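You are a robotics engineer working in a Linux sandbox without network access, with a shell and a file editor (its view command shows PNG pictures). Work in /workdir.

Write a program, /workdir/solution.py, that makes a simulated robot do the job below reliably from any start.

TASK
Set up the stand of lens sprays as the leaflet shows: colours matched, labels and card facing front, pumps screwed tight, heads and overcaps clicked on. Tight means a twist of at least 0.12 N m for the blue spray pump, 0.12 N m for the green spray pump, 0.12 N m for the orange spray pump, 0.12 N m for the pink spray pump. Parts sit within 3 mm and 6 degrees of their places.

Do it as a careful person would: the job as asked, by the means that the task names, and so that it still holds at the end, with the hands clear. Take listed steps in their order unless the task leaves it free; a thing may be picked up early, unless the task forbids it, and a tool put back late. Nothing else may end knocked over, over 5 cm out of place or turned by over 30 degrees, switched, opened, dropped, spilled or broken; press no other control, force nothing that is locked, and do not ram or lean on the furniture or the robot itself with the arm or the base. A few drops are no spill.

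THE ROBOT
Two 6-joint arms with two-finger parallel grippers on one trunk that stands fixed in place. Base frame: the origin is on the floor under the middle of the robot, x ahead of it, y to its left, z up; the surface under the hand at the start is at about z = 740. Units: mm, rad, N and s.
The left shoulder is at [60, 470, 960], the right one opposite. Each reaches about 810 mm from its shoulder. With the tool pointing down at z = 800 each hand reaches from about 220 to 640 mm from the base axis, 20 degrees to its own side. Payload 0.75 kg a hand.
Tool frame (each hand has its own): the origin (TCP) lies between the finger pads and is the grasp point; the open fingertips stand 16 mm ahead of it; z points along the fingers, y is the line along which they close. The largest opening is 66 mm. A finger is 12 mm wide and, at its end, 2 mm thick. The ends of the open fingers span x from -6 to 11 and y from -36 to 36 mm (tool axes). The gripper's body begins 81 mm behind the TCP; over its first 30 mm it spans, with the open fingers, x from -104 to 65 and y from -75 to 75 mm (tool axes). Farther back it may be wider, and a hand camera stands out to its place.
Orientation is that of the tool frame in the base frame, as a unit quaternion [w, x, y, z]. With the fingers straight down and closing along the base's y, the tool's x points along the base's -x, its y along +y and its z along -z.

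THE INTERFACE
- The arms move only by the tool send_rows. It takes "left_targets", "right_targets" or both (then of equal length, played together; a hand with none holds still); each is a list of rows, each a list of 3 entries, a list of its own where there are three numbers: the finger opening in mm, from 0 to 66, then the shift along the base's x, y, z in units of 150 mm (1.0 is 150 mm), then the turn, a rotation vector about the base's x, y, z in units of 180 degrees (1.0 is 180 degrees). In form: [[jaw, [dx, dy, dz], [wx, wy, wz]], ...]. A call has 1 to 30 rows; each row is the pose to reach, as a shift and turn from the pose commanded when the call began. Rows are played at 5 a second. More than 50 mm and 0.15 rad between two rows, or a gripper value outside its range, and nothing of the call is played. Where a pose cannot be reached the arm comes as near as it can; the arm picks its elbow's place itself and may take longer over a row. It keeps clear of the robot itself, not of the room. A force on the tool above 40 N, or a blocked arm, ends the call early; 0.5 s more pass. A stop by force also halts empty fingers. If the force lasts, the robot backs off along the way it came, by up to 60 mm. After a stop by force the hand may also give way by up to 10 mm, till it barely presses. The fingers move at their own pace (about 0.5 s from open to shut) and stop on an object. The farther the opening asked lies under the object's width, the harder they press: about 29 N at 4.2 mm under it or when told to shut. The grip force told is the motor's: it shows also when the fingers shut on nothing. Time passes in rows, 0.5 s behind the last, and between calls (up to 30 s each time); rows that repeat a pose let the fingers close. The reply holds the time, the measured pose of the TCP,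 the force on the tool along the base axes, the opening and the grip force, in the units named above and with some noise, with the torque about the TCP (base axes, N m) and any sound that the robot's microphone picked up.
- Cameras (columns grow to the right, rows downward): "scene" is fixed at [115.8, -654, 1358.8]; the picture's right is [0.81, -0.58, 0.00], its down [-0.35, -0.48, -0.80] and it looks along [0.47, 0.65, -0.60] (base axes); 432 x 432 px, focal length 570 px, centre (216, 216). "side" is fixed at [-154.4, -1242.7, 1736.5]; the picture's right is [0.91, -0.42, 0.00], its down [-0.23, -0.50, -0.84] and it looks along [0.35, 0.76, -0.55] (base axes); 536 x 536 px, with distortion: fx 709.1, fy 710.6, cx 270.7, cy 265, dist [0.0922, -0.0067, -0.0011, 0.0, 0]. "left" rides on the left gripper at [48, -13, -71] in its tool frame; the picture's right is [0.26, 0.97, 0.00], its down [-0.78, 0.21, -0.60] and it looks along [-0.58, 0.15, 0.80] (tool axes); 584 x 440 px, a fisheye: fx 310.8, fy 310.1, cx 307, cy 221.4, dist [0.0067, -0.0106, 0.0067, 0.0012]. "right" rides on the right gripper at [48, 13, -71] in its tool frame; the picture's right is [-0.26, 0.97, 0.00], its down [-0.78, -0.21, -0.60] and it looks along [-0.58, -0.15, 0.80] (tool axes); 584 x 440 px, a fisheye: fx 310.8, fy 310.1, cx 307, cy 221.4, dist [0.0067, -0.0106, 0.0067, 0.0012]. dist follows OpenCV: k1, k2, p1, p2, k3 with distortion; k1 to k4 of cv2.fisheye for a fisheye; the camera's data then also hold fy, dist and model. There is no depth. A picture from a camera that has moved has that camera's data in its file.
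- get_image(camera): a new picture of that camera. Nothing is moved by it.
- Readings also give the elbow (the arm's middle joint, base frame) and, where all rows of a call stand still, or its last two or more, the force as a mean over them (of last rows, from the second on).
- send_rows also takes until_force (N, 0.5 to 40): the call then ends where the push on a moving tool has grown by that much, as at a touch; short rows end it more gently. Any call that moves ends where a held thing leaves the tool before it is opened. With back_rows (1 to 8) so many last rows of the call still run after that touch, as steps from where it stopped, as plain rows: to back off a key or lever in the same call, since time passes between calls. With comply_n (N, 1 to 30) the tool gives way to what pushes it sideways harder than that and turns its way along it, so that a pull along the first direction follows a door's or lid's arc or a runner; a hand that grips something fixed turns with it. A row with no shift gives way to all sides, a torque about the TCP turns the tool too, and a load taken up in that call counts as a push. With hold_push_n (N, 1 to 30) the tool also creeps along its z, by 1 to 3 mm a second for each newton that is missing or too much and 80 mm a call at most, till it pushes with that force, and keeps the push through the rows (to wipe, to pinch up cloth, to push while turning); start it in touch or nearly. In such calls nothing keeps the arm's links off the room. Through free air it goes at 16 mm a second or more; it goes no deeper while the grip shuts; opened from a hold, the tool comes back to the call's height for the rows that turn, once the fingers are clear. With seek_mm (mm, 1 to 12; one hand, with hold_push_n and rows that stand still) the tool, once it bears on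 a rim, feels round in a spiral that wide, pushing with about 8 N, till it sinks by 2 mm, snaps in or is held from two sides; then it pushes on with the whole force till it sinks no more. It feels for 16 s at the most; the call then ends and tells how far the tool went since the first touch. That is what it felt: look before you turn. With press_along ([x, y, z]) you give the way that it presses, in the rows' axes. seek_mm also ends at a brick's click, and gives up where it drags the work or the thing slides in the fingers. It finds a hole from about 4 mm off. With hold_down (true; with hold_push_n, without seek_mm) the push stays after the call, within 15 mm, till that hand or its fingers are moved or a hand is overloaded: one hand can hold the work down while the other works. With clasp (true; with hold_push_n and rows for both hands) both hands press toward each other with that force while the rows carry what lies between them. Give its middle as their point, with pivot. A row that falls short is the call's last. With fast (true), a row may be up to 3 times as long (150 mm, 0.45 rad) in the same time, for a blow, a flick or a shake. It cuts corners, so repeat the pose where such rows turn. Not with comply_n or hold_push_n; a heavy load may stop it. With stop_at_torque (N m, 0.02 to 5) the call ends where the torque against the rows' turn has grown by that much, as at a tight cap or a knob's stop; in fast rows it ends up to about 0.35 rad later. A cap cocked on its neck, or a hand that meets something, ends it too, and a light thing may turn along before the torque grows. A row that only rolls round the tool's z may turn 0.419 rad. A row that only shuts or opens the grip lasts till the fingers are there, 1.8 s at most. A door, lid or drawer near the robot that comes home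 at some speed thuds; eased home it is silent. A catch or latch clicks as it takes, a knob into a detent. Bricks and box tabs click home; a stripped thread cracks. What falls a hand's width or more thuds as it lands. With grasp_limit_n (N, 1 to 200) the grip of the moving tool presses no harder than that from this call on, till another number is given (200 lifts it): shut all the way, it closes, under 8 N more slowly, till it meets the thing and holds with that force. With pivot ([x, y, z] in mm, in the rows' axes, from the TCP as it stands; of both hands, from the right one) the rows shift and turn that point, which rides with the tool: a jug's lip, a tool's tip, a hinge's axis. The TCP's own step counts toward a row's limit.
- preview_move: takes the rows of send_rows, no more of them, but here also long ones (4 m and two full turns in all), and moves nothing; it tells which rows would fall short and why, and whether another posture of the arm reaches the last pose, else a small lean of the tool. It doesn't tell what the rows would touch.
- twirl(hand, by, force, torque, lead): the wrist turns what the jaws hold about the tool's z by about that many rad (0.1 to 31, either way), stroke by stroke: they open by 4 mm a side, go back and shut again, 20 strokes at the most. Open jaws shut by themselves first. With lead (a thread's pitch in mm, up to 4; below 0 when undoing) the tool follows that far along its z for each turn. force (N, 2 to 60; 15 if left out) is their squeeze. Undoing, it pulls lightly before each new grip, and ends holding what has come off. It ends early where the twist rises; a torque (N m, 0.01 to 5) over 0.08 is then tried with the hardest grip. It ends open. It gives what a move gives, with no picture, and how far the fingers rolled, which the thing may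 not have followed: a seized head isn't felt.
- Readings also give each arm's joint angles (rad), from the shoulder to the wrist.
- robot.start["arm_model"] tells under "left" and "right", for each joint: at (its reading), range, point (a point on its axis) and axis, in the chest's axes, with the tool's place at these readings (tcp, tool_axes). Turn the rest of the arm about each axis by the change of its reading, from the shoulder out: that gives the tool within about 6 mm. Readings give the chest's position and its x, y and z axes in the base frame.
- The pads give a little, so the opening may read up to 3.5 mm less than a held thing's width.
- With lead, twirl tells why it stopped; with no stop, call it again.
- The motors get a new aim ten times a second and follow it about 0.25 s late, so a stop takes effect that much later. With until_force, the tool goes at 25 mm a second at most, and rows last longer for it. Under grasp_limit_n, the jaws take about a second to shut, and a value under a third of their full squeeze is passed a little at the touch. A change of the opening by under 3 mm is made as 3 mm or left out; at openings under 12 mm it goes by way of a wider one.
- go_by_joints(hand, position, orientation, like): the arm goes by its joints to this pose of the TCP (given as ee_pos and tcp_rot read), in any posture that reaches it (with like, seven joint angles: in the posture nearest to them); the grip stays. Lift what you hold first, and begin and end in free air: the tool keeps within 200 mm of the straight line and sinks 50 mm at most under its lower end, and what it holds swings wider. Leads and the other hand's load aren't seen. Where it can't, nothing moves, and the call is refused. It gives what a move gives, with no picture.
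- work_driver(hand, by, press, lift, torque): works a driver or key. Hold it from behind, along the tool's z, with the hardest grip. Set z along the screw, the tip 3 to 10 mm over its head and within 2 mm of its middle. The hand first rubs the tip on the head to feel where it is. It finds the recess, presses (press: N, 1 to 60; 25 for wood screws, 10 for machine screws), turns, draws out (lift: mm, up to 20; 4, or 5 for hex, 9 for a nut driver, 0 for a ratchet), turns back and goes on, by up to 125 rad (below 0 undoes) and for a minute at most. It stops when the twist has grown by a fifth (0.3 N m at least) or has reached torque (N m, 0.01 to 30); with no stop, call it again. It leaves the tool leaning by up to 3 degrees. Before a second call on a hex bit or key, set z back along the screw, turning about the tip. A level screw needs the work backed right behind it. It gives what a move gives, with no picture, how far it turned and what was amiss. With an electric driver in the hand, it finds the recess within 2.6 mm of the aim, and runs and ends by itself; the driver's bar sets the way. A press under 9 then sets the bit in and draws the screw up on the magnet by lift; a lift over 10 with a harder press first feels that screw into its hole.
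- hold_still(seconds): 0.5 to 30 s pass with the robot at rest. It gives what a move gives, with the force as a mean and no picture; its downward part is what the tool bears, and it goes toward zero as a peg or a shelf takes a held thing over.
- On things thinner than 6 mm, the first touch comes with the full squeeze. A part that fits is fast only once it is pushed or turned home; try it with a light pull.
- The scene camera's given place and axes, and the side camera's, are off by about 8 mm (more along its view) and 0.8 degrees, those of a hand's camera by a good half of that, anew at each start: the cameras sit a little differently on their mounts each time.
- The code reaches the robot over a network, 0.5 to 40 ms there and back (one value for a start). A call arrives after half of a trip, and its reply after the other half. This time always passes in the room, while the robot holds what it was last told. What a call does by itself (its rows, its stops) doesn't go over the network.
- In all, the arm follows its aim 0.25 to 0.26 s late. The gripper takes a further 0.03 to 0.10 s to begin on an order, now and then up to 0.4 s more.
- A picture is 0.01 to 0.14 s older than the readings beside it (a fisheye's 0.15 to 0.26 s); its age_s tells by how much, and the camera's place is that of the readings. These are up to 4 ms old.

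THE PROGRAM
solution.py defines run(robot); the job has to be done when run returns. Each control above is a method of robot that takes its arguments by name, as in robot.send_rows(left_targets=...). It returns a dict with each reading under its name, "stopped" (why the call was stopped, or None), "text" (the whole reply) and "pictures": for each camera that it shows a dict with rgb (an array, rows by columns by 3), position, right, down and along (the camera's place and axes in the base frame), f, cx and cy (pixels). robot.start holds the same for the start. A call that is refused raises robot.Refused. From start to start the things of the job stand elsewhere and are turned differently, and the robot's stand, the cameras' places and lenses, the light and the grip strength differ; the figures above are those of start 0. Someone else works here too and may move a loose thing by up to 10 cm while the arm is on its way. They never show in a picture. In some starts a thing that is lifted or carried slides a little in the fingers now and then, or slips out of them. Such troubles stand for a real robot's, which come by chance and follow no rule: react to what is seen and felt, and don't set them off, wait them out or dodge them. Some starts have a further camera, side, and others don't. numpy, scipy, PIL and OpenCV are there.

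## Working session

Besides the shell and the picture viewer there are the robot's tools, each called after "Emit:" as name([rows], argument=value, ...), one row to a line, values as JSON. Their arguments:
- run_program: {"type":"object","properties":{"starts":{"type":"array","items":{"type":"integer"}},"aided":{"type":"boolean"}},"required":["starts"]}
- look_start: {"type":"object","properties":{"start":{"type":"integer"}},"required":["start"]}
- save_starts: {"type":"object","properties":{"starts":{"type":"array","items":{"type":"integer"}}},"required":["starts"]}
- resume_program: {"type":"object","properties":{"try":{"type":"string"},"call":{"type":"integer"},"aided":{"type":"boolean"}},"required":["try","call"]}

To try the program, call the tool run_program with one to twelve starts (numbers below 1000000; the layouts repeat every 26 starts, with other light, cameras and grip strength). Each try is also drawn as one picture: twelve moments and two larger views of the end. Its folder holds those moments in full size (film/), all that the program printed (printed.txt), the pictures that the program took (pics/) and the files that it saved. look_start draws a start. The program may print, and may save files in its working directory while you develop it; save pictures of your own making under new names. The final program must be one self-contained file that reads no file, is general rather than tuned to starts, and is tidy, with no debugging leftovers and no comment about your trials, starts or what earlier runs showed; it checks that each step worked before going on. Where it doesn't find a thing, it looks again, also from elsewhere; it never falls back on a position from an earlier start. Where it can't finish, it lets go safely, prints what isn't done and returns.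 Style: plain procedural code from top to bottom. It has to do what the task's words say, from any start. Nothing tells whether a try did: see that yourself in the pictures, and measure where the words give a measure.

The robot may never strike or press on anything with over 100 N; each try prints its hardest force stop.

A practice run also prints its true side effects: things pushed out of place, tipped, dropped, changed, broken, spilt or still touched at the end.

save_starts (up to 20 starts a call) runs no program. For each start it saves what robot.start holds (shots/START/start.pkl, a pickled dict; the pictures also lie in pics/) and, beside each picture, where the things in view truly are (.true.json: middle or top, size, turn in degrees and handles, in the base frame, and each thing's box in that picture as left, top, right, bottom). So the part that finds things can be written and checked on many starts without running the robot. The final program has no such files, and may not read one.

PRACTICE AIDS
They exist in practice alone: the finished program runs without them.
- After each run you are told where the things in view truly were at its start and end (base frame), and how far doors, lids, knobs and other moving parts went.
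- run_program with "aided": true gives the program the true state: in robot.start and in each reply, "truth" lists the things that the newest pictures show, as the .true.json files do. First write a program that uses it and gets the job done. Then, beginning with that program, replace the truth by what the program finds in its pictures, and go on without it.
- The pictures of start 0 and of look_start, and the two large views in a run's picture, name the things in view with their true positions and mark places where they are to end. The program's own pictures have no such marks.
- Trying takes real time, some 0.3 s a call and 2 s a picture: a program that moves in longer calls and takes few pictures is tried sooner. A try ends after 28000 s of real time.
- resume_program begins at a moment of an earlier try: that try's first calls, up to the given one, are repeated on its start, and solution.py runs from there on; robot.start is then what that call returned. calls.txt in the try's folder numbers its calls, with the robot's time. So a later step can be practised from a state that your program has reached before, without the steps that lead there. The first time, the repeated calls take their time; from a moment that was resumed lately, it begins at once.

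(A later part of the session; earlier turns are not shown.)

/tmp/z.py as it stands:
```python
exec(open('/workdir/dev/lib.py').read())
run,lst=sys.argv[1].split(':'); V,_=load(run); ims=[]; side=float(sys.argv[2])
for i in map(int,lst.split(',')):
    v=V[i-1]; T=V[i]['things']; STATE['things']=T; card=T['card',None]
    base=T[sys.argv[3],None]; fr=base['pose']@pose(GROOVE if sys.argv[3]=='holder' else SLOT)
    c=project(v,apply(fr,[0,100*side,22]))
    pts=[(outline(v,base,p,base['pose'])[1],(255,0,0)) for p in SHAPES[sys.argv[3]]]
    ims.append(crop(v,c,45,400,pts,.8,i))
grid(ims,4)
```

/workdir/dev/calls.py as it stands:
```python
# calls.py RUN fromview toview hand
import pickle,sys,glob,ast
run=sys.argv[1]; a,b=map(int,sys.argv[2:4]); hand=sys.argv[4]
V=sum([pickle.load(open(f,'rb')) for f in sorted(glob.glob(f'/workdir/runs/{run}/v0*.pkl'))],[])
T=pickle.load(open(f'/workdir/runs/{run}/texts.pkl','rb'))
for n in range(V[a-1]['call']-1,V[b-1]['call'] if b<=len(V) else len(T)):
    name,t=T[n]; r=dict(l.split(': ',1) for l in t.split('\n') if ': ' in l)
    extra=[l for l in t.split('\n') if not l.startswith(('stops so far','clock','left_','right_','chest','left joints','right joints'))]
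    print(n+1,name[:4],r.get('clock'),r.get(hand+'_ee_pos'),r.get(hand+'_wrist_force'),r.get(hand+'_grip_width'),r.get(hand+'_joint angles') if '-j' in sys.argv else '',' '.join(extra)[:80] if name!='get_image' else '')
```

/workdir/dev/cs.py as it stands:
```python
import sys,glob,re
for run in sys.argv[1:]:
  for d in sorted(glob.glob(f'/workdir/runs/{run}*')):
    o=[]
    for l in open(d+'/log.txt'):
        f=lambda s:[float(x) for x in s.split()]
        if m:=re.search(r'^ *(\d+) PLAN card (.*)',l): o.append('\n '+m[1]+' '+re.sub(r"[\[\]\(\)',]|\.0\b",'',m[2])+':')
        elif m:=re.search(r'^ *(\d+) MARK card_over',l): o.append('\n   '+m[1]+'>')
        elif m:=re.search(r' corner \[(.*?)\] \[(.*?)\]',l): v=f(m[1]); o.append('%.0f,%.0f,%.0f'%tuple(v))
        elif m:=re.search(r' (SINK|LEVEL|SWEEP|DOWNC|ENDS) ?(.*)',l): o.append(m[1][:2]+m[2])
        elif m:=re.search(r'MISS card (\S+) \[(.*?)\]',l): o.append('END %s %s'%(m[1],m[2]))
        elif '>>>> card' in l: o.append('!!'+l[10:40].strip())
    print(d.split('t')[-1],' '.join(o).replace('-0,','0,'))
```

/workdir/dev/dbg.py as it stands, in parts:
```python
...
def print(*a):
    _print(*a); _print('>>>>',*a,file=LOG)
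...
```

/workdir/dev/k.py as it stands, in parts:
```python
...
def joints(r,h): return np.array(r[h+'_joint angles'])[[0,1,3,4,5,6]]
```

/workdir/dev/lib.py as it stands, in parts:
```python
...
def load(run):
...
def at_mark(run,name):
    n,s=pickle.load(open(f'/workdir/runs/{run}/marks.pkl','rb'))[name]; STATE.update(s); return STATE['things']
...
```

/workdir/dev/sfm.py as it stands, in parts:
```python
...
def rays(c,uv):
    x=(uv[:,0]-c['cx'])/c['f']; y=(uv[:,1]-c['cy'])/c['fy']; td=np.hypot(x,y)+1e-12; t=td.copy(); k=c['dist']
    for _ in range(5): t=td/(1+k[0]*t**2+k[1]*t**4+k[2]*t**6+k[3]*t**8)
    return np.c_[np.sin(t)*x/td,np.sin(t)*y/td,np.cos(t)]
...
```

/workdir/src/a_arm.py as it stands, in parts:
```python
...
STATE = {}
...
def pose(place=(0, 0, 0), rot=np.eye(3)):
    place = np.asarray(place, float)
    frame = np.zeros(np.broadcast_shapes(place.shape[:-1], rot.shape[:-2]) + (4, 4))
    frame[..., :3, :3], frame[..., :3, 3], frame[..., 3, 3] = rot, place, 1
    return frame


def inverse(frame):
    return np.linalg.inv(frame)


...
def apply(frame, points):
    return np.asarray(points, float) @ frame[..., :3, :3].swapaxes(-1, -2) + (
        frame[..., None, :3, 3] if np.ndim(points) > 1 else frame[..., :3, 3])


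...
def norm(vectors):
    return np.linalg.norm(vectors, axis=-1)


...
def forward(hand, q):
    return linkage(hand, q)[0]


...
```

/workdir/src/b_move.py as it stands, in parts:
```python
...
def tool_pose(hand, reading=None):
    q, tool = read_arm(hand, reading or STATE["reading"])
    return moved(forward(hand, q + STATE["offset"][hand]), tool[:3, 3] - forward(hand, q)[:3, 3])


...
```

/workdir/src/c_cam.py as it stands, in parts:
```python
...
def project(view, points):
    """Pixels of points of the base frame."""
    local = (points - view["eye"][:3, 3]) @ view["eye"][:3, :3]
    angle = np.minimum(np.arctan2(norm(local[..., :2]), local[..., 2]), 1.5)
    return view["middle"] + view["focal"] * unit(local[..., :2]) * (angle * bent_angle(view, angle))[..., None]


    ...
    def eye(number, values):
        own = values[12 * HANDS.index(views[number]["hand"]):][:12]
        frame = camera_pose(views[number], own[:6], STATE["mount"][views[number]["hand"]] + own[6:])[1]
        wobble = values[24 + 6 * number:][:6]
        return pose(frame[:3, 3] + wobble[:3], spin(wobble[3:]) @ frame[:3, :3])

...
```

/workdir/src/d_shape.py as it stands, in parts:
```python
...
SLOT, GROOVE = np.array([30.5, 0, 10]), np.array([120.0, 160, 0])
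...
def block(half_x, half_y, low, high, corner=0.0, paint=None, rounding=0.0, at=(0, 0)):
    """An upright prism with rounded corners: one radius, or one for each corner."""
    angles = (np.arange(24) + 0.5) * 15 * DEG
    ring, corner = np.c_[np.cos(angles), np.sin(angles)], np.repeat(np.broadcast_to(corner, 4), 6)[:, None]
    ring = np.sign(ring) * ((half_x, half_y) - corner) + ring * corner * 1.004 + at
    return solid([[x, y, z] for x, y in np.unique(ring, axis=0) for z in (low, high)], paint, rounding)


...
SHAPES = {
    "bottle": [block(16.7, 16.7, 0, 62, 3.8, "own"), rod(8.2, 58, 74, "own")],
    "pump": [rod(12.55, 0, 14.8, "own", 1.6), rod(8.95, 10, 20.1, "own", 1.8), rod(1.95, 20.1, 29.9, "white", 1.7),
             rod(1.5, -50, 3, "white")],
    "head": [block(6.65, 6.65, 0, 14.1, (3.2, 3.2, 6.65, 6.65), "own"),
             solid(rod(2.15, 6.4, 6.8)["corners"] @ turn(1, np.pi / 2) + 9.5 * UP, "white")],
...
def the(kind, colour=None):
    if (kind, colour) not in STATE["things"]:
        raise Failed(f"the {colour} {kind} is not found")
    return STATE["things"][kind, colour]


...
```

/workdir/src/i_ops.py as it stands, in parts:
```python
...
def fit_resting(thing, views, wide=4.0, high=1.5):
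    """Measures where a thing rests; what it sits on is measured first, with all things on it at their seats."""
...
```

View /tmp/m.png

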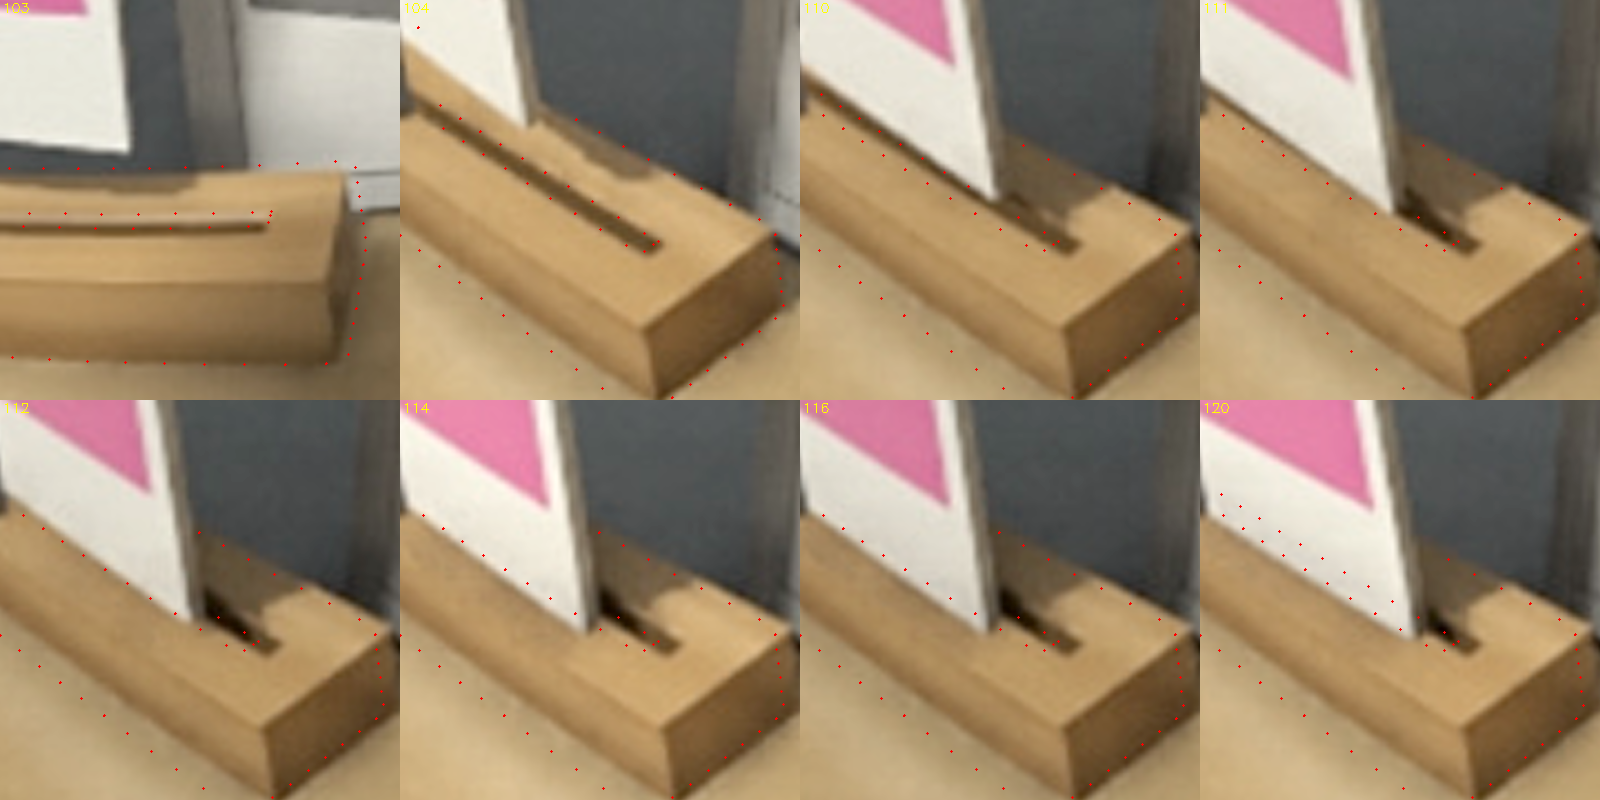

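```bash
cd /workdir; python3 dev/cs.py 025 | cut -c1-420; grep -h "rest fit holder" runs/02[456]*/log.txt | cut -c1-80
```

```text
52 
 23 left 0 -85 30  4.1 -91 30  0.5 -4: 
 25 right -60 89 60  3 89 60  2 0: 
 36 left 60 -91 30  3.5 -89 30  4.2 0: 
   41> 2,-4,25 1,-4,23 -1,-4,21 -3,-4,18 0,2,17 1,3,15 2,4,13 SI 1,6,10 1,7,7 1,8,1 END 0.57  1.53 19.78 
 73 left 0 -86 35  5.7 -90 30  1.1 -4: 
   78> -2,2,21 -1,3,19 1,6,18 2,6,19 2,6,19 2,7,18 0,7,18 0,6,18 
   88> 3,2,34 2,-1,33 -1,-1,27 -1,0,24 -2,1,21 0,2,20 0,2,19 -1,2,18 0,2,17 SI 1,3,14 1,3,11 1,3,11 1,3,10 EN[ 0.36 13.12 10.56] 33.68 1,2,7 LE30 0,0,2 LE6 0,0,-2 DO0 END 0.61 -1.25 -1.44
58 
 22 left 102 -77 19  51.3 -91 20  11.5 -12: 
   28> 4,3,36 4,2,36 3,-1,38 0,-3,35 0,-3,35 0,-2,32 -1,0,17 SI -1,-3,23 -1,1,17 -1,2,11 0,3,10 EN[-0.42 14.35  8.34] 31.57 1,2,8 LE31 3,3,1 LE5 2,2,5 DO6 1,1,4 DO4 END 0.61 -1.67 -0.73
64 
 22 left 102 -85 30  7.8 -91 30  4.6 -4: 
   28> 2,-1,33 2,0,30 1,-2,27 -3,-2,20 -3,-2,20 0,2,18 1,2,18 1,2,16 SI 1,3,15 1,4,12 1,5,9 EN[ 0.23 13.88  8.01] 29.84 1,2,3 LE27 -2,-1,1 LE9 -2,-1,3 DO3 END 0.73 -2.1  -0.85
65 
 22 left 0 -86 60  1.3 -91 60  0.2 0: 
   27> -2,3,25 0,3,24 0,4,24 0,4,24 0,6,22 1,6,20 0,6,18 0,7,16 SI 0,8,14 0,8,13 0,9,10 EN[ 0.11 18.68  9.43] 30.88 3,2,10 LE31 1,1,9 LE14 1,0,1 DO2 END 0.67 -2.72 -1.32
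66 
 22 left 102 -76 24  43 -90 25  9.2 -12: 
   28> 0,4,23 -4,5,16 SI -4,3,20 -3,3,22 -4,3,19 -2,6,17 -1,6,14 -1,5,15 0,7,13 0,7,13 EN[-2.52  8.51 19.04] 28.35 4,-15,45 !!its corner has left the slot 
 42 right -102 90 30  4.9 90 30  5.4 0: 
   47> -3,-2,24 -1,-3,21 -1,-4,20 -1,-4,20 1,-6,19 2,-8,19 3,-8,19 3,-6,19 -1,-3,20 -2,-3,19 
   59> 1,1,37 1,0,30 0,0,30 0,0,29 0,1,29 0,-1,29 0,-2,24 1,-3,23 0,-3,21 -1,-2,20 -1,-2,19 0,-4,16 SI 0,-4,12 0,-5,10 EN[  0.44 -15.59   8.48] 31.07 1,0,13 LE35 1,0,8 LE11 1,0,2 DO3 END 0.66 -1.15 -2.87
67 
 22 left 102 -70 33  39.5 -90 35  3.7 -16: !!the left arm was stopped: sto !!the card is not found !!the card is not found !!the card is not found
68 
 22 left 0 -86 60  1.2 -90 60  0.1 0: 
   27> 0,-3,32 -1,-2,27 0,-1,26 1,-1,26 1,-1,24 1,-1,23 1,-1,23 0,-2,21 -1,-2,19 -2,-1,17 -2,-1,17 0,1,15 SI 0,1,15 2,5,13 4,6,6 EN[ 0.15  8.52 12.  ] 23.38 -1,2,6 LE30 -1,0,1 LE6 -1,0,1 DO3 END 0.67 -2.41 -0.62
69 
 22 left 0 -86 60  1.2 -90 60  0.1 0: 
   27> 4,-2,34 0,-3,29 -1,-2,26 -2,-1,24 0,1,23 1,3,20 1,3,18 2,2,18 1,4,14 SI 1,4,13 1,6,9 EN[-0.17 16.05  9.99] 32.4 1,2,0 LE25 -9,-2,14 LE31 1,-3,1 LE16 -3,-6,7 LE14 0,-5,3 DO3 END 0.65 -1.44 -1.43
70 
 26 left 0 -85 30  7.7 -90 30  0.5 -4: 
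 28 right -60 90 60  3 90 60  2 0: 
 41 left 60 -90 30  3.5 -89 30  7.2 0: 
   46> -18,1,11 
   49> 0,2,25 2,2,23 2,1,23 0,-1,23 0,-1,22 1,-1,22 1,-1,22 1,-1,22 -1,-1,17 -3,-1,17 0,4,15 1,3,16 1,3,12 SI 2,2,9 2,2,9 2,3,7 2,3,5 2,4,1 END 0.53 -0.14 18.71 
 91 left 60 -85 35  8.5 -90 30  3 -4: 
   97> 0,-1,26 1,-2,27 -1,-1,22 -1,0,20 0,0,20 0,0,20 2,2,20 4,2,19 3,1,17 4,1,17 SI 3,-1,17 5,0,14 2,1,8 EN[ 0.65  6.06 10.54] 26.53 2,1,8 LE30 2,1,-1 LE3 2,0,-4 DO-3 END 0.71 -2.31 -1.27
71 
 22 left 102 -75 29  35.4 -90 30  10.5 -12: 
   28> 4,0,23 3,-3,23 3,-5,28 0,-7,14 SI -2,-7,17 0,-7,22 -2,-5,17 -2,-5,17 0,-3,16 0,-3,15 0,-2,14 3,-2,13 EN[-0.3  -2.77 19.76] 20.15 -6,0,18 LE34 7,-6,29 !!its corner has left the slot 
   47> -15,5,23 -8,5,38 -11,8,19 -3,11,29 0,14,30 -1,17,17 SI 1,16,23 4,17,28 4,18,21 5,19,21 2,20,14 3,22,9 EN[-0.31 24.95 13.15] 24.29 !!the left arm cannot reach alo 
 62 right -102 91 30  4.9 90 30  5.6 0: 
   67> 0,2,28 0,1,26 1,2,28 1,0,23 1,0,23 1,0,23 0,3,24 -1,3,24 -1,3,23 0,0,21 -1,-2,16 SI -1,-2,15 -1,-3,14 -1,-3,14 -1,-6,9 EN[  0.17 -18.38   5.47] 27.77 4,-2,11 LE32 0,1,13 LE14 1,0,6 DO6 3,-1,3 DO3 END 0.59 -1.75 -3.64
74 
 31 left 0 -81 50  2.6 -90 50  0.2 -4: 
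 34 right -60 90 50  3.1 90 50  2 0: 
 45 left 60 -90 50  3.1 -88 50  2.1 0: 
   50> 3,-3,30 2,-4,25 1,-4,23 -1,-4,20 -2,-4,18 -2,-3,17 0,1,17 2,1,17 1,1,15 0,1,11 SI 1,2,9 1,4,7 1,7,2 END 0.47  0.96 20.34 
 81 left 0 -84 45  2.7 -90 40  0.2 -4: 
   86> 2,-3,34 0,-2,27 -1,-1,24 0,-1,24 1,-1,22 -1,0,19 0,1,17 0,2,15 SI 0,3,13 0,4,9 EN[-0.23 14.67  8.99] 32.29 0,4,6 LE31 -6,1,13 LE28 -5,-1,5 LE29 -9,-2,12 LE30 -2,-8,8 LE24 -4,-8,10 LE16 -2,-9,8 DO8 -1,-8,7 DO7 END 0.57 -1.13 -0.71
76 
 22 left 0 -84 30  3.9 -90 30  1 -4: 
   26> 1,-3,30 0,-2,25 -1,-1,23 1,1,20 2,1,20 0,2,13 SI 1,2,13 1,2,11 0,3,4 EN[-0.44 12.21  6.12] 27.94 1,4,6 LE30 -3,-1,3 LE11 -2,-1,1 DO1 END 0.65 -1.34 -0.86
 110 rest fit holder 0.43 [-3.26  0.13 -0.41] -0.08
 104 rest fit holder 0.43 [-4.5   2.49  0.73] -0.19
  99 rest fit holder 0.35 [ 0.1   3.75 -1.25] -0.56
 105 rest fit holder 0.48 [-2.5   3.71 -2.39] -0.11
  98 rest fit holder 0.46 [-3.84  1.14 -0.48] -0.3
  41 rest fit holder 0.48 [-1.62  3.34 -1.33] -0.42
  41 rest fit holder 0.48 [-0.48 -0.36 -0.7 ] 0.01
  46 rest fit holder 0.44 [-4.59  2.58  0.39] -0.4
  46 rest fit holder 0.43 [-0.54  0.08 -0.41] 0.04
  49 rest fit holder 0.4 [ 1.72 -1.78  0.2 ] 0.02
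  49 rest fit holder 0.41 [-0.31  0.08 -0.29] 0.03
  50 rest fit holder 0.45 [-1.94  2.73 -0.8 ] -0.31
  50 rest fit holder 0.47 [-0.03  0.19 -0.06] -0.0
 114 rest fit holder 0.41 [-2.68  1.36 -0.66] -0.05
 114 rest fit holder 0.42 [-0.52  0.12 -0.27] -0.03
 104 rest fit holder 0.4 [-6.71  0.66  2.72] -0.14
 104 rest fit holder 0.41 [-0.36  0.16 -0.15] -0.03
 107 rest fit holder 0.47 [-1.57  2.44 -0.63] -0.56
 107 rest fit holder 0.47 [-0.46 -0.25 -0.59] -0.03
 102 rest fit holder 0.39 [-4.32  1.61  1.12] -0.27
 102 rest fit holder 0.4 [-0.8   0.13 -0.37] -0.07
 108 rest fit holder 0.43 [-1.37  3.62 -3.35] 0.12
 108 rest fit holder 0.43 [-0.23  0.35 -0.14] -0.08
 189 rest fit holder 0.45 [ 1.38 -0.57 -1.5 ] 0.27
 189 rest fit holder 0.45 [0.14 0.41 0.04] -0.07
```

```bash
cd /workdir; python3 dev/cs.py 026 | cut -c1-420
```

```text
100 
 95 left 0 -81 50  2.6 -90 50  0.2 -4: 
 98 right -60 89 50  3 90 50  2 0: 
 109 left 60 -91 50  3 -88 50  2.1 0: 
   114> 4,-3,32 3,-5,29 0,-7,26 -2,-6,22 -4,-5,19 -1,0,17 3,0,18 1,1,16 1,0,14 SI 2,1,13 3,2,11 3,3,9 2,4,5 2,6,0 END 0.45  0.34 19.18 
 432 left 0 -84 45  2.7 -92 40  0.3 -4: 
   437> 5,-1,34 1,-1,27 0,0,24 0,0,20 -1,0,19 1,2,19 1,2,16 SI 1,3,16 1,5,10 EN[-0.09 12.92 10.93] 34.32 LE[0. 2. 6.] 29 LE[-0. -0. -0.] 3 LE[-0. -1.  0.] 0 END 0.49 -0.57 -0.92
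102 
 462 left 0 -84 30  3.9 -91 30  1.8 -4: 
   466> -2,1,28 -1,2,22 -1,3,22 1,3,25 2,3,27 3,3,26 2,1,25 0,1,23 -1,2,19 -1,2,18 0,3,16 SI 0,5,11 0,6,9 EN[ 0.01 15.59 10.34] 34.1 LE[ 0. -1. 15.] 36 LE[-0. -1.  5.] 9 LE[ 0. -1.  0.] 2 END 0.49 -0.76  0.93
67 
 423 left 102 -70 33  39.4 -91 35  3.7 -16: !!the left arm was stopped: sto 
 429 left 102 -73 33  31.8 -91 35  3.7 -12: !!the left arm was stopped: sto 
 435 left 102 -73 33  30.3 -91 35  3.7 -12: !!the left arm was stopped: sto 
 441 left 102 -73 33  29.5 -90 35  3.7 -12: 
 445 right -60 90 30  3.5 90 30  3.7 0: 
   450> 21,10,52 19,12,55 18,15,54 14,18,50 12,20,46 8,22,44 5,24,42 2,27,40 1,29,40 -1,28,30 -1,27,30 -2,26,27 0,24,25 0,23,23 1,23,23 1,23,20 3,24,16 SI 1,23,16 1,22,17 1,22,17 1,22,17 2,20,15 3,19,14 3,20,14 3,19,14 !!its corner does not sink into
79 
 85 left 0 -84 40  2.9 -92 40  0.2 -4: 
 88 right -60 87 60  3.1 88 60  2 0: 
 99 left 60 -92 50  3.1 -89 50  2.4 0: 
   104> 0,-4,33 2,-3,29 -1,-4,28 0,-3,28 1,-2,24 0,-1,23 0,0,20 0,1,17 -1,1,15 0,3,14 SI 0,3,13 1,4,12 3,8,9 4,8,7 8,8,4 9,9,3 END 0.08 1.23 0.55 !!it is not seen in the groove !!the card is not found !!the card is not found !!the card is not found !!the card is not found !!the card is not found !!the card is not found !!the card is not found !!the card is not found !!the card is not found
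81 
 88 left 0 -81 50  2.7 -90 50  0.2 -4: 
 91 right -60 89 50  3 90 50  2 0: 
 102 left 60 -91 49  3.1 -88 50  2.1 0: 
   107> 0,-3,26 0,-2,26 1,-1,25 -3,1,18 0,5,17 1,5,18 1,6,15 1,6,15 1,7,13 SI 2,8,12 2,9,8 1,11,3 END 0.55  1.13 20.8  
 455 left 0 -85 35  2.9 -93 30  1.2 -4: 
   460> 2,-3,38 3,-3,34 1,-3,31 1,-3,30 -2,-2,23 -2,-3,22 0,-2,21 0,-1,18 1,1,14 SI 1,1,15 1,2,12 1,4,7 EN[ 0.17 12.35  6.61] 29.03 LE[-0.  1.  3.] 27 LE[0. 0. 1.] 19 LE[-0.  1. -0.] 23 LE[-0.  0.  1.] 18 LE[0. 1. 1.] 20 LE[ 0. -1. -0.] 5 LE[-0. -1. -0.] 0 END 0.55 -0.84 -0.98
84 
 425 left 102 -73 33  34.4 -91 35  3.7 -14: 
   431> -17,9,21 -13,13,19 -10,14,21 -6,18,24 -3,20,26 0,22,22 3,23,23 2,25,13 SI 0,25,14 0,26,14 0,26,14 0,26,14 1,27,13 3,32,6 EN[ 1.23 38.84 11.85] 24.13 LE[-0. 19.  3.] 35 LE[ 0. 15.  4.] 27 LE[0. 1. 5.] 29 LE[-0. -1.  1.] 3 LE[-0. -1.  5.] 5 LE[-0. -1.  4.] 2 END 0.45 -0.52  0.35
85 
 82 left 0 -83 40  4.1 -90 40  0.2 -4: 
 85 right -60 89 60  3.1 90 60  2 0: 
 97 left 60 -90 30  3.5 -89 30  4.1 0: 
   102> 0,0,28 0,0,26 0,2,24 1,3,21 0,3,20 0,3,17 0,3,16 1,6,15 SI 1,5,15 3,8,12 4,10,10 5,10,9 7,13,7 7,13,7 8,12,8 8,12,8 END 0.41 -0.62 16.49 
 463 left 0 -83 34  3.7 -90 30  1.2 -4: 
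   467> 1,-1,33 0,0,27 0,0,26 0,0,25 -2,1,19 0,3,17 0,3,16 SI 0,4,14 0,5,10 EN[ 0.13 16.27 11.  ] 34.53 LE[-0.  1.  6.] 29 LE[-0. -0. -1.] 8 LE[-0. -0.  0.] 1 END 0.49 -0.43  0.53
89 
 68 left 0 -80 50  2.6 -89 50  0.1 -4: 
 71 right -60 91 50  3.1 91 50  2 0: 
 103 left 60 -90 59  3 -86 60  2 0: 
   108> 2,-3,31 2,-3,29 0,-4,25 -3,-3,20 -2,1,19 1,4,19 2,3,20 2,3,19 2,3,19 -1,-1,18 0,0,15 0,2,13 SI 1,5,11 1,7,10 0,8,6 1,10,4 0,11,2 END 0.57  1.94 20.82 
 155 left 0 -82 55  2.5 -89 50  0.1 -4: 
 158 right -60 91 50  3 91 50  2 0: 
 184 left 60 -90 60  3.1 -86 60  2 0: 
   189> 1,-1,31 1,-1,29 0,0,26 -1,0,23 0,2,20 -1,3,19 0,7,14 SI -1,9,12 0,11,9 -1,12,8 -1,13,3 END 0.52  3.49 22.58
91 
 389 left 0 -86 60  1.3 -91 60  0.5 0: 
   394> 0,0,34 1,0,32 1,0,31 -1,1,27 0,1,25 -1,2,22 0,5,19 0,5,15 SI 0,5,14 0,8,8 EN[ 0.24 16.17  9.7 ] 34.17 LE[ 0.  1. 14.] 37 LE[0. 1. 1.] 8 LE[ 0. -0.  1.] 2 END 0.53 -0.73  0.84
92 
 418 left 102 -74 34  30.9 -90 35  3.7 -12: !!the left arm was stopped: sto 
 424 left 102 -76 33  26.2 -90 35  3.7 -10: 
 428 right -102 91 29  5 90 30  5.6 0: 
   433> 2,0,35 0,4,40 0,3,39 1,3,38 0,3,36 -1,1,30 -1,0,25 -1,-1,23 0,-3,21 0,-2,19 0,-3,17 1,-5,15 SI 1,-6,15 1,-6,13 1,-7,9 EN[ -0.24 -16.08  11.44] 32.84 LE[-0. 12. 34.] 53 !!its corner has left the slot 
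 452 left 102 -89 20  5.4 -90 20  7.7 0: 
   457> 1,3,31 1,3,30 2,3,30 -1,3,27 -1,3,26 -1,3,24 1,5,22 0,5,17 SI 0,6,14 0,6,12 0,6,12 0,7,11 0,8,9 EN[ 0.38 16.72 11.29] 31.42 LE[-0.  3. 10.] 34 LE[-0. -1.  7.] 13 LE[-0. -1.  0.] 1 END 0.51 -0.46 -0.07
94 
 379 left 0 -86 60  1.2 -90 60  0.2 0: 
   384> -3,-1,30 -2,3,20 -3,5,20 0,7,21 4,8,22 5,7,23 2,4,24 1,4,22 -1,5,23 0,5,21 1,6,20 0,7,21 2,6,22 2,6,20 2,6,19 0,5,17 1,5,16 SI 1,5,13 1,6,9 EN[-0.28 15.84  9.86] 32.23 LE[-0. -0. 13.] 33 LE[-0. -1.  7.] 9 LE[ 0. -1.  3.] 2 END 0.55 -0.85  0.68
95 
 430 left 0 -86 60  1.2 -91 60  0.2 0: 
   435> 2,-1,37 1,-1,31 0,0,28 -1,-1,25 -2,2,22 0,2,19 1,3,19 1,3,19 1,3,20 1,3,19 0,4,16 SI 0,4,14 0,5,10 EN[ 0.1  15.05 10.04] 34.16 LE[0. 1. 2.] 24 LE[-0.  0.  2.] 19 LE[0. 1. 1.] 19 LE[-0. -1. -1.] 7 LE[ 0. -1.  0.] 0 END 0.49 -0.09 -0.01
```

```bash
cd /workdir; cat > /tmp/hd.py <<'E'
exec(open('/workdir/dev/lib.py').read())
def note(*a): pass
import copy
cases=[('026_start79',104),('026_start100',114),('026_start81',107),('026_start85',102),('026_start89',108),('025_start52',41),('025_start74',50)]
D=[]
for run,i in cases:
    V,_=load(run); v=[dict(V[i-2],rgb=V[i-2]['rgb']),dict(V[i-1],rgb=V[i-1]['rgb'])]; D.append((v,copy.deepcopy(V[i-1]['things']))); del V
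for hx,hy,h,gx,gy in [(14.8,122,18,1.85,110.3),(14,120,18,1.85,110.3),(14,120.3,18,1.75,110.3),(13.75,120.3,18,1.75,110.3),(13,120,18,1.75,110.3),(15,120,18,1.75,110.3),(14,122,18,1.75,110.3),(14,120,17,1.75,110.3),(14,120,16,1.75,110.3),(14,118.3,18,1.75,110.3),(14,121,18,2,111),(15,122,16,1.75,110.3)]:
    SHAPES['holder']=[block(hx,hy,18-h,18,at=GROOVE[:2]),block(gx,gy,17.9,18,0,'shade',at=GROOVE[:2])]
    o=[];Q=[]
    for v,T in D:
        STATE['things']=copy.deepcopy(T); t=the('holder'); b=t['pose']; q=fit_resting(t,v,4,2.5); Q.append(q); o.append('%.2f/%.1f'%(q,(t['pose']-b)[2,3]))
    print(hx,hy,h,gx,gy,'%.3f'%np.mean(Q),*o)
E
python3 /tmp/hd.py;  python3 /tmp/z.py 026_start81:106,107,110,119 -1 holder
```

```text
14.8 122 18 1.85 110.3 0.431 0.40/2.7 0.41/-0.7 0.46/-0.6 0.38/1.1 0.43/-3.4 0.48/-1.3 0.45/-0.8
14 120 18 1.85 110.3 0.441 0.42/1.9 0.43/-0.0 0.47/-0.5 0.41/1.4 0.43/-2.5 0.49/-1.2 0.46/-0.7
14 120.3 18 1.75 110.3 0.438 0.41/2.5 0.42/-0.2 0.45/1.5 0.41/1.3 0.44/-2.5 0.49/-1.2 0.46/-0.6
13.75 120.3 18 1.75 110.3 0.439 0.41/2.1 0.43/-0.1 0.45/1.6 0.41/1.3 0.44/-2.3 0.46/1.3 0.46/-0.4
13 120 18 1.75 110.3 0.443 0.42/1.9 0.43/0.5 0.47/2.4 0.41/1.9 0.43/-1.7 0.47/2.1 0.46/0.4
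15 120 18 1.75 110.3 0.409 0.39/2.9 0.40/0.2 0.42/1.8 0.38/1.8 0.40/-2.3 0.44/0.3 0.43/-0.3
14 122 18 1.75 110.3 0.447 0.40/2.6 0.43/-1.0 0.48/-0.4 0.40/0.7 0.45/-3.1 0.49/-1.1 0.47/-0.9
14 120 17 1.75 110.3 0.464 0.45/1.5 0.45/-0.1 0.49/1.5 0.43/1.3 0.45/-1.9 0.49/1.2 0.48/-0.6
14 120 16 1.75 110.3 0.471 0.47/1.9 0.45/0.8 0.50/2.3 0.44/2.3 0.44/-1.0 0.50/2.0 0.48/0.8
14 118.3 18 1.75 110.3 0.434 0.42/2.2 0.41/0.3 0.46/-0.8 0.39/1.9 0.42/-2.9 0.48/-1.4 0.45/-1.3
14 121 18 2 111 0.444 0.41/2.7 0.43/-0.3 0.46/1.2 0.41/1.1 0.44/-2.6 0.49/-1.1 0.47/-0.6
15 122 16 1.75 110.3 0.468 0.45/1.2 0.45/-1.4 0.49/0.2 0.44/0.2 0.45/-2.9 0.50/-0.6 0.49/-1.9
```

View /tmp/m.png

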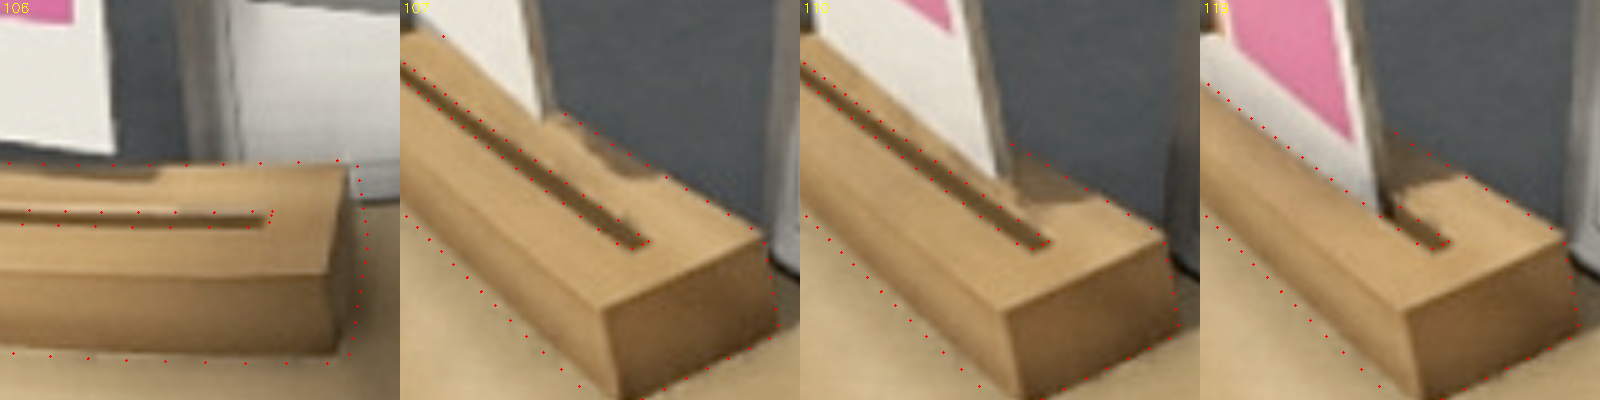

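```bash
cd /workdir; cat > /tmp/hd.py <<'E'
exec(open('/workdir/dev/lib.py').read())
def note(*a): pass
import copy
cases=[('026_start79',104),('026_start100',114),('026_start81',107),('026_start85',102),('026_start89',108),('025_start52',41),('025_start74',50)]
D=[]
for run,i in cases:
    V,_=load(run); v=[dict(V[i-2],rgb=V[i-2]['rgb']),dict(V[i-1],rgb=V[i-1]['rgb'])]; D.append((v,copy.deepcopy(V[i-1]['things']))); del V
def ev(p):
    hx,hy,h,gx,gy=p
    SHAPES['holder']=[block(hx,hy,0,h,at=GROOVE[:2]),block(gx,gy,h-.1,h,0,'shade',at=GROOVE[:2]),block(hx,hy,h-.1,h,0,None,at=GROOVE[:2])]
    o=[];Q=[]
    for v,T in D:
        STATE['things']=copy.deepcopy(T); t=the('holder'); b=t['pose']; fit_resting(t,v,4,2.5); q=fit_resting(t,v,1.5,1); Q.append(q); o.append('%.2f/%.1f'%(q,(t['pose']-b)[2,3]))
    return np.mean(Q),o
p=np.array([14,120,15,1.85,110.3]); best=ev(p)
for scale in (1,1,.5):
  for k,s in enumerate((1,1,1,.3,.8)):
    for sg in (1,-1):
        while True:
            c=p.copy(); c[k]+=sg*s*scale; r=ev(c)
            if r[0]>best[0]: p,best=c,r
            else: break
  print(p,'%.3f'%best[0],*best[1])
E
time python3 /tmp/hd.py; python3 - <<'E'
import json,glob
for f in glob.glob('/workdir/shots/1/pics/*.true.json')[:1]:
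    d=json.load(open(f)); 
    for t in (d if isinstance(d,list) else d.get('things',d)):
        if 'card' in str(t) or 'stand' in str(t) or 'hold' in str(t): print(t)
E
```

```text
[ 15.   121.    16.     2.15 109.5 ] 0.411 0.40/2.6 0.40/1.6 0.43/1.5 0.38/3.2 0.41/-0.4 0.44/0.9 0.42/1.3
[ 15.   121.    16.     2.15 109.5 ] 0.411 0.40/2.6 0.40/1.6 0.43/1.5 0.38/3.2 0.41/-0.4 0.44/0.9 0.42/1.3
[ 14.5  120.5   17.     2.15 109.1 ] 0.420 0.40/2.0 0.41/0.7 0.43/0.2 0.39/2.2 0.43/-1.4 0.45/-0.4 0.43/0.3
{'name': 'header card', 'centre': [590.0, 130.0, 835.0], 'size': [220.0, 3.0, 170.0], 'yaw': -90.0, 'tilt': 2, 'foot_top_z': [750.0, 920.0], 'box': [260, 151, 321, 265]}
real	0m56.820s
user	0m55.078s
sys	0m0.091s
```

```bash
cd /workdir; cat > /tmp/tri.py <<'E'
exec(open('/workdir/dev/lib.py').read())
for run,idx,P in [('026_start81',(106,107),[[(327,273),(349,166),(330,353),(264,226),(266,207)],[(205,310),(367,235),(220,400),(231,250),(251,241)]]),('026_start79',(103,104),[[(326,277),(346,172),(328,358),(264,232),(266,214)],[(243,327),(375,235),(258,400),(247,253),(265,243)]])]:
  V,_=load(run); R=[];O=[]
  for i,p in zip(idx,P):
    v=V[i-1]; T=V[i]['things']; base=T['holder',None]; fr=base['pose']@pose(GROOVE)
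    c=project(v,apply(fr,[0,-100,22])); px=c-(np.array(p)-200)*90/400
    R.append(rays(v,px)); O.append(v['eye'][:3,3])
  fr=T['mat',None]['pose']@pose(GROOVE)
  for k in range(5):
    A=[np.eye(3)-np.outer(r[k],r[k]) for r in R]; x=np.linalg.solve(sum(A),sum(a@o for a,o in zip(A,O)))
    print(apply(inverse(fr),x), norm(A[0]@(x-O[0])))
E
python3 /tmp/tri.py
```

```text
[ -13.06 -120.83   16.6 ] 0.788383465641887
[  14.21 -120.89   16.56] 0.4045559077674562
[ -13.26 -119.28   -0.35] 0.699782096196801
[  -2.48 -109.93   17.47] 0.7854551524049999
[   1.26 -109.77   17.82] 1.1938771889338258
[ -18.88 -121.98   20.74] 0.5128287909946039
[   7.74 -121.94   20.02] 0.6623216768726324
[ -17.59 -120.23    3.03] 0.6065174839551082
[  -8.42 -111.45   21.54] 0.27972113895254913
[  -4.78 -111.43   21.67] 0.7611962833708271
```

```bash
cd /workdir; cat dev/cardplan.py; sed -n '/MARK card_right/,/TROUBLE card_to_slot 2404/p' runs/026_start92/log.txt | tail -16 | cut -c1-150; python3 dev/calls.py 026_start92 449 451 right -j | cut -c1-160
```

```text
exec(open('/workdir/dev/lib.py').read())
for d in sorted(glob.glob(f'/workdir/runs/{sys.argv[1]}_*')):
    run=d.split('/')[-1]
    try: T=at_mark(run,'card')
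    except KeyError: continue
    card=T['card',None]; goal=T['stand',None]['pose']@pose(SLOT)
    p=plan_move(card,[goal]) or plan_move(card,[pose((420, 0, MAT_TOP + 145), T['stand',None]['pose'][:3, :3])]); goal=p['goal']
    t=card['pose']@p['take']
    print(run[-2:],int(run[-2:])%26,card['pose'][:2,3].round(),str(STATE['dbg']).replace('np.float64','').replace('np.int64',''),'q',solve_joints(p['hand'],t)[1:3],solve_joints(p['hand'],moved(t,40*UP))[1:3],solve_joints(p['hand'],goal@p['grasp'])[1:3])
 445   corner [ 0.78 -4.7  15.31] [-0.36  0.65 -0.52]
 445  SINK
 446 held fit card [0.64] [-2.35  0.78  0.64] [ 0.02  0.06 -0.16]
 446   corner [ 1.28 -5.79 14.69] [-0.37  0.73 -0.6 ]
 447 held fit card [0.65] [-0.99  1.66  0.53] [-0.47  0.04  0.15]
 447   corner [ 1.08 -6.09 12.56] [-0.31  0.95 -0.43]
 448 held fit card [0.66] [-1.28  0.08  1.02] [ 0.02 -0.05 -0.27]
 448   corner [ 0.85 -6.6   9.04] [-0.24  1.11 -0.34]
 450 rest fit stand 0.37 [ 0.12  0.99 -1.54] -0.01
 450 held fit card [0.54] [-0.98  0.72  1.35] [ 0.03 -0.19 -0.04]
 450  ENDS [ -0.24 -16.08  11.44] 32.84
 451 rest fit stand 0.37 [ 0.24 -0.08 -0.73] 0.15
 451 held fit card [0.61] [ 1.1  -2.48 -0.51] [0.63 0.32 0.35]
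 451  LEVEL [-0. 12. 34.] 53
>>>> card: its corner has left the slot
 451 TROUBLE card_to_slot 2404
2400 get_ None None None None None 
2401 send 3200.0 [609.1, -131.2, 951.2] [4.1, 1.5, 2.7] 2.0 [0.305, 1.004, 0.0, 0.585, 0.942, 1.356, -1.4] 
2402 get_ None None None None None 
2403 send 3205.8 [610.8, -110.4, 959.9] [-16.4, -4.7, -1.3] 2.0 [0.339, 1.033, 0.0, 0.503, 0.935, 1.333, -1.374] 
2404 get_ None None None None None 
```

```bash
cd /workdir; cat > /tmp/b.py <<'E'
exec(open('/workdir/dev/lib.py').read())
np.set_printoptions(precision=3)
for run in ['026_start67','026_start84','026_start92','025_start71','025_start66','025_start58','026_start91','026_start85']:
    M=pickle.load(open(f'/workdir/runs/{run}/marks.pkl','rb'))
    for m in ('card_left','card_right','card_over'):
        if m not in M: continue
        T=at_mark(run,m); h=T['card',None]['hand']
        print(run[-2:],m,h,'bias',STATE['bias'][h],'q',(joints(h)-STATE['offset'][h])[1:3],'aim',STATE['aim'][h][1:3],'slip',(tool_pose(h)-forward(h,joints(h)))[:3,3].round(1))
E
python3 /tmp/b.py
```

```text
67 card_left left bias [ 0.004 -0.003  0.001  0.003 -0.003  0.002] q [1.058 0.513] aim [1.017 0.499] slip [-0.4 -0.3  0.7]
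67 card_right right bias [ 0.006 -0.026  0.035  0.004 -0.012 -0.004] q [0.297 1.576] aim [0.26  1.628] slip [-0.1 -0.2 -0.2]
67 card_over right bias [ 0.    -0.035  0.035  0.012 -0.035 -0.035] q [1.082 0.309] aim [0.902 0.585] slip [-0.4  0.2 -0.6]
84 card_left left bias [ 0.001  0.003 -0.014 -0.004 -0.003  0.011] q [0.984 0.668] aim [0.956 0.633] slip [ 0.   0.2 -0.4]
84 card_over left bias [-0.001 -0.021  0.035  0.002 -0.011 -0.018] q [1.086 0.298] aim [1.051 0.318] slip [ 0.4  0.4 -0.5]
92 card_left left bias [ 0.002 -0.     0.001 -0.     0.     0.004] q [0.246 1.707] aim [0.238 1.698] slip [ 0.   0.4 -0.3]
92 card_right right bias [ 0.006 -0.013  0.02   0.002 -0.011 -0.002] q [0.244 1.674] aim [0.226 1.689] slip [ 0.4 -0.4  0.1]
92 card_over left bias [-0.    -0.     0.    -0.    -0.002 -0.002] q [1.079 0.41 ] aim [1.065 0.4  ] slip [-0.5 -0.3  0.1]
71 card_left left bias [ 0.001 -0.004  0.008  0.006 -0.004 -0.009] q [1.066 0.55 ] aim [1.025 0.547] slip [ 0.  -0.2  0. ]
71 card_right right bias [ 0.005  0.004 -0.001 -0.003 -0.002  0.005] q [0.269 1.599] aim [0.263 1.596] slip [0.3 0.1 0.5]
71 card_over right bias [ 0.002  0.015 -0.025 -0.001  0.003  0.006] q [0.997 0.478] aim [0.999 0.44 ] slip [-0.2 -0.  -0.1]
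66 card_left left bias [ 0.002 -0.01   0.004  0.008 -0.004 -0.008] q [1.096 0.538] aim [1.052 0.525] slip [ 0.3  0.7 -0.6]
66 card_right right bias [ 0.002 -0.001  0.007  0.003 -0.004 -0.003] q [0.209 1.74 ] aim [0.202 1.738] slip [-0.3  0.3 -0.2]
66 card_over right bias [-0.001 -0.007 -0.005  0.004  0.     0.001] q [0.981 0.522] aim [0.961 0.504] slip [-0.3  0.4  0.8]
58 card_left left bias [ 0.002  0.003 -0.022 -0.006  0.014  0.006] q [1.114 0.522] aim [1.075 0.531] slip [-0.5 -0.8  0.5]
58 card_over left bias [-0.008 -0.001 -0.015 -0.001  0.01   0.008] q [1.028 0.576] aim [0.989 0.559] slip [-0.6 -0.5  1. ]
91 card_left left bias [-0.001 -0.01   0.002  0.001 -0.002  0.001] q [0.714 0.967] aim [0.669 0.957] slip [0.4 0.1 0.8]
91 card_over left bias [-0.002  0.018 -0.03   0.001  0.016  0.007] q [0.852 0.552] aim [0.858 0.509] slip [0.7 0.5 0.4]
85 card_left left bias [ 0.006 -0.005  0.006 -0.    -0.004 -0.002] q [0.885 0.806] aim [0.843 0.799] slip [0.1 0.  0.6]
85 card_right right bias [ 0.003 -0.003  0.007 -0.002 -0.004 -0.002] q [0.401 1.124] aim [0.386 1.117] slip [-0.2  0.1 -0.4]
85 card_over left bias [ 0.001  0.007 -0.009 -0.002  0.009  0.003] q [0.923 0.642] aim [0.917 0.62 ] slip [-0.2  0.1 -0.2]
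```

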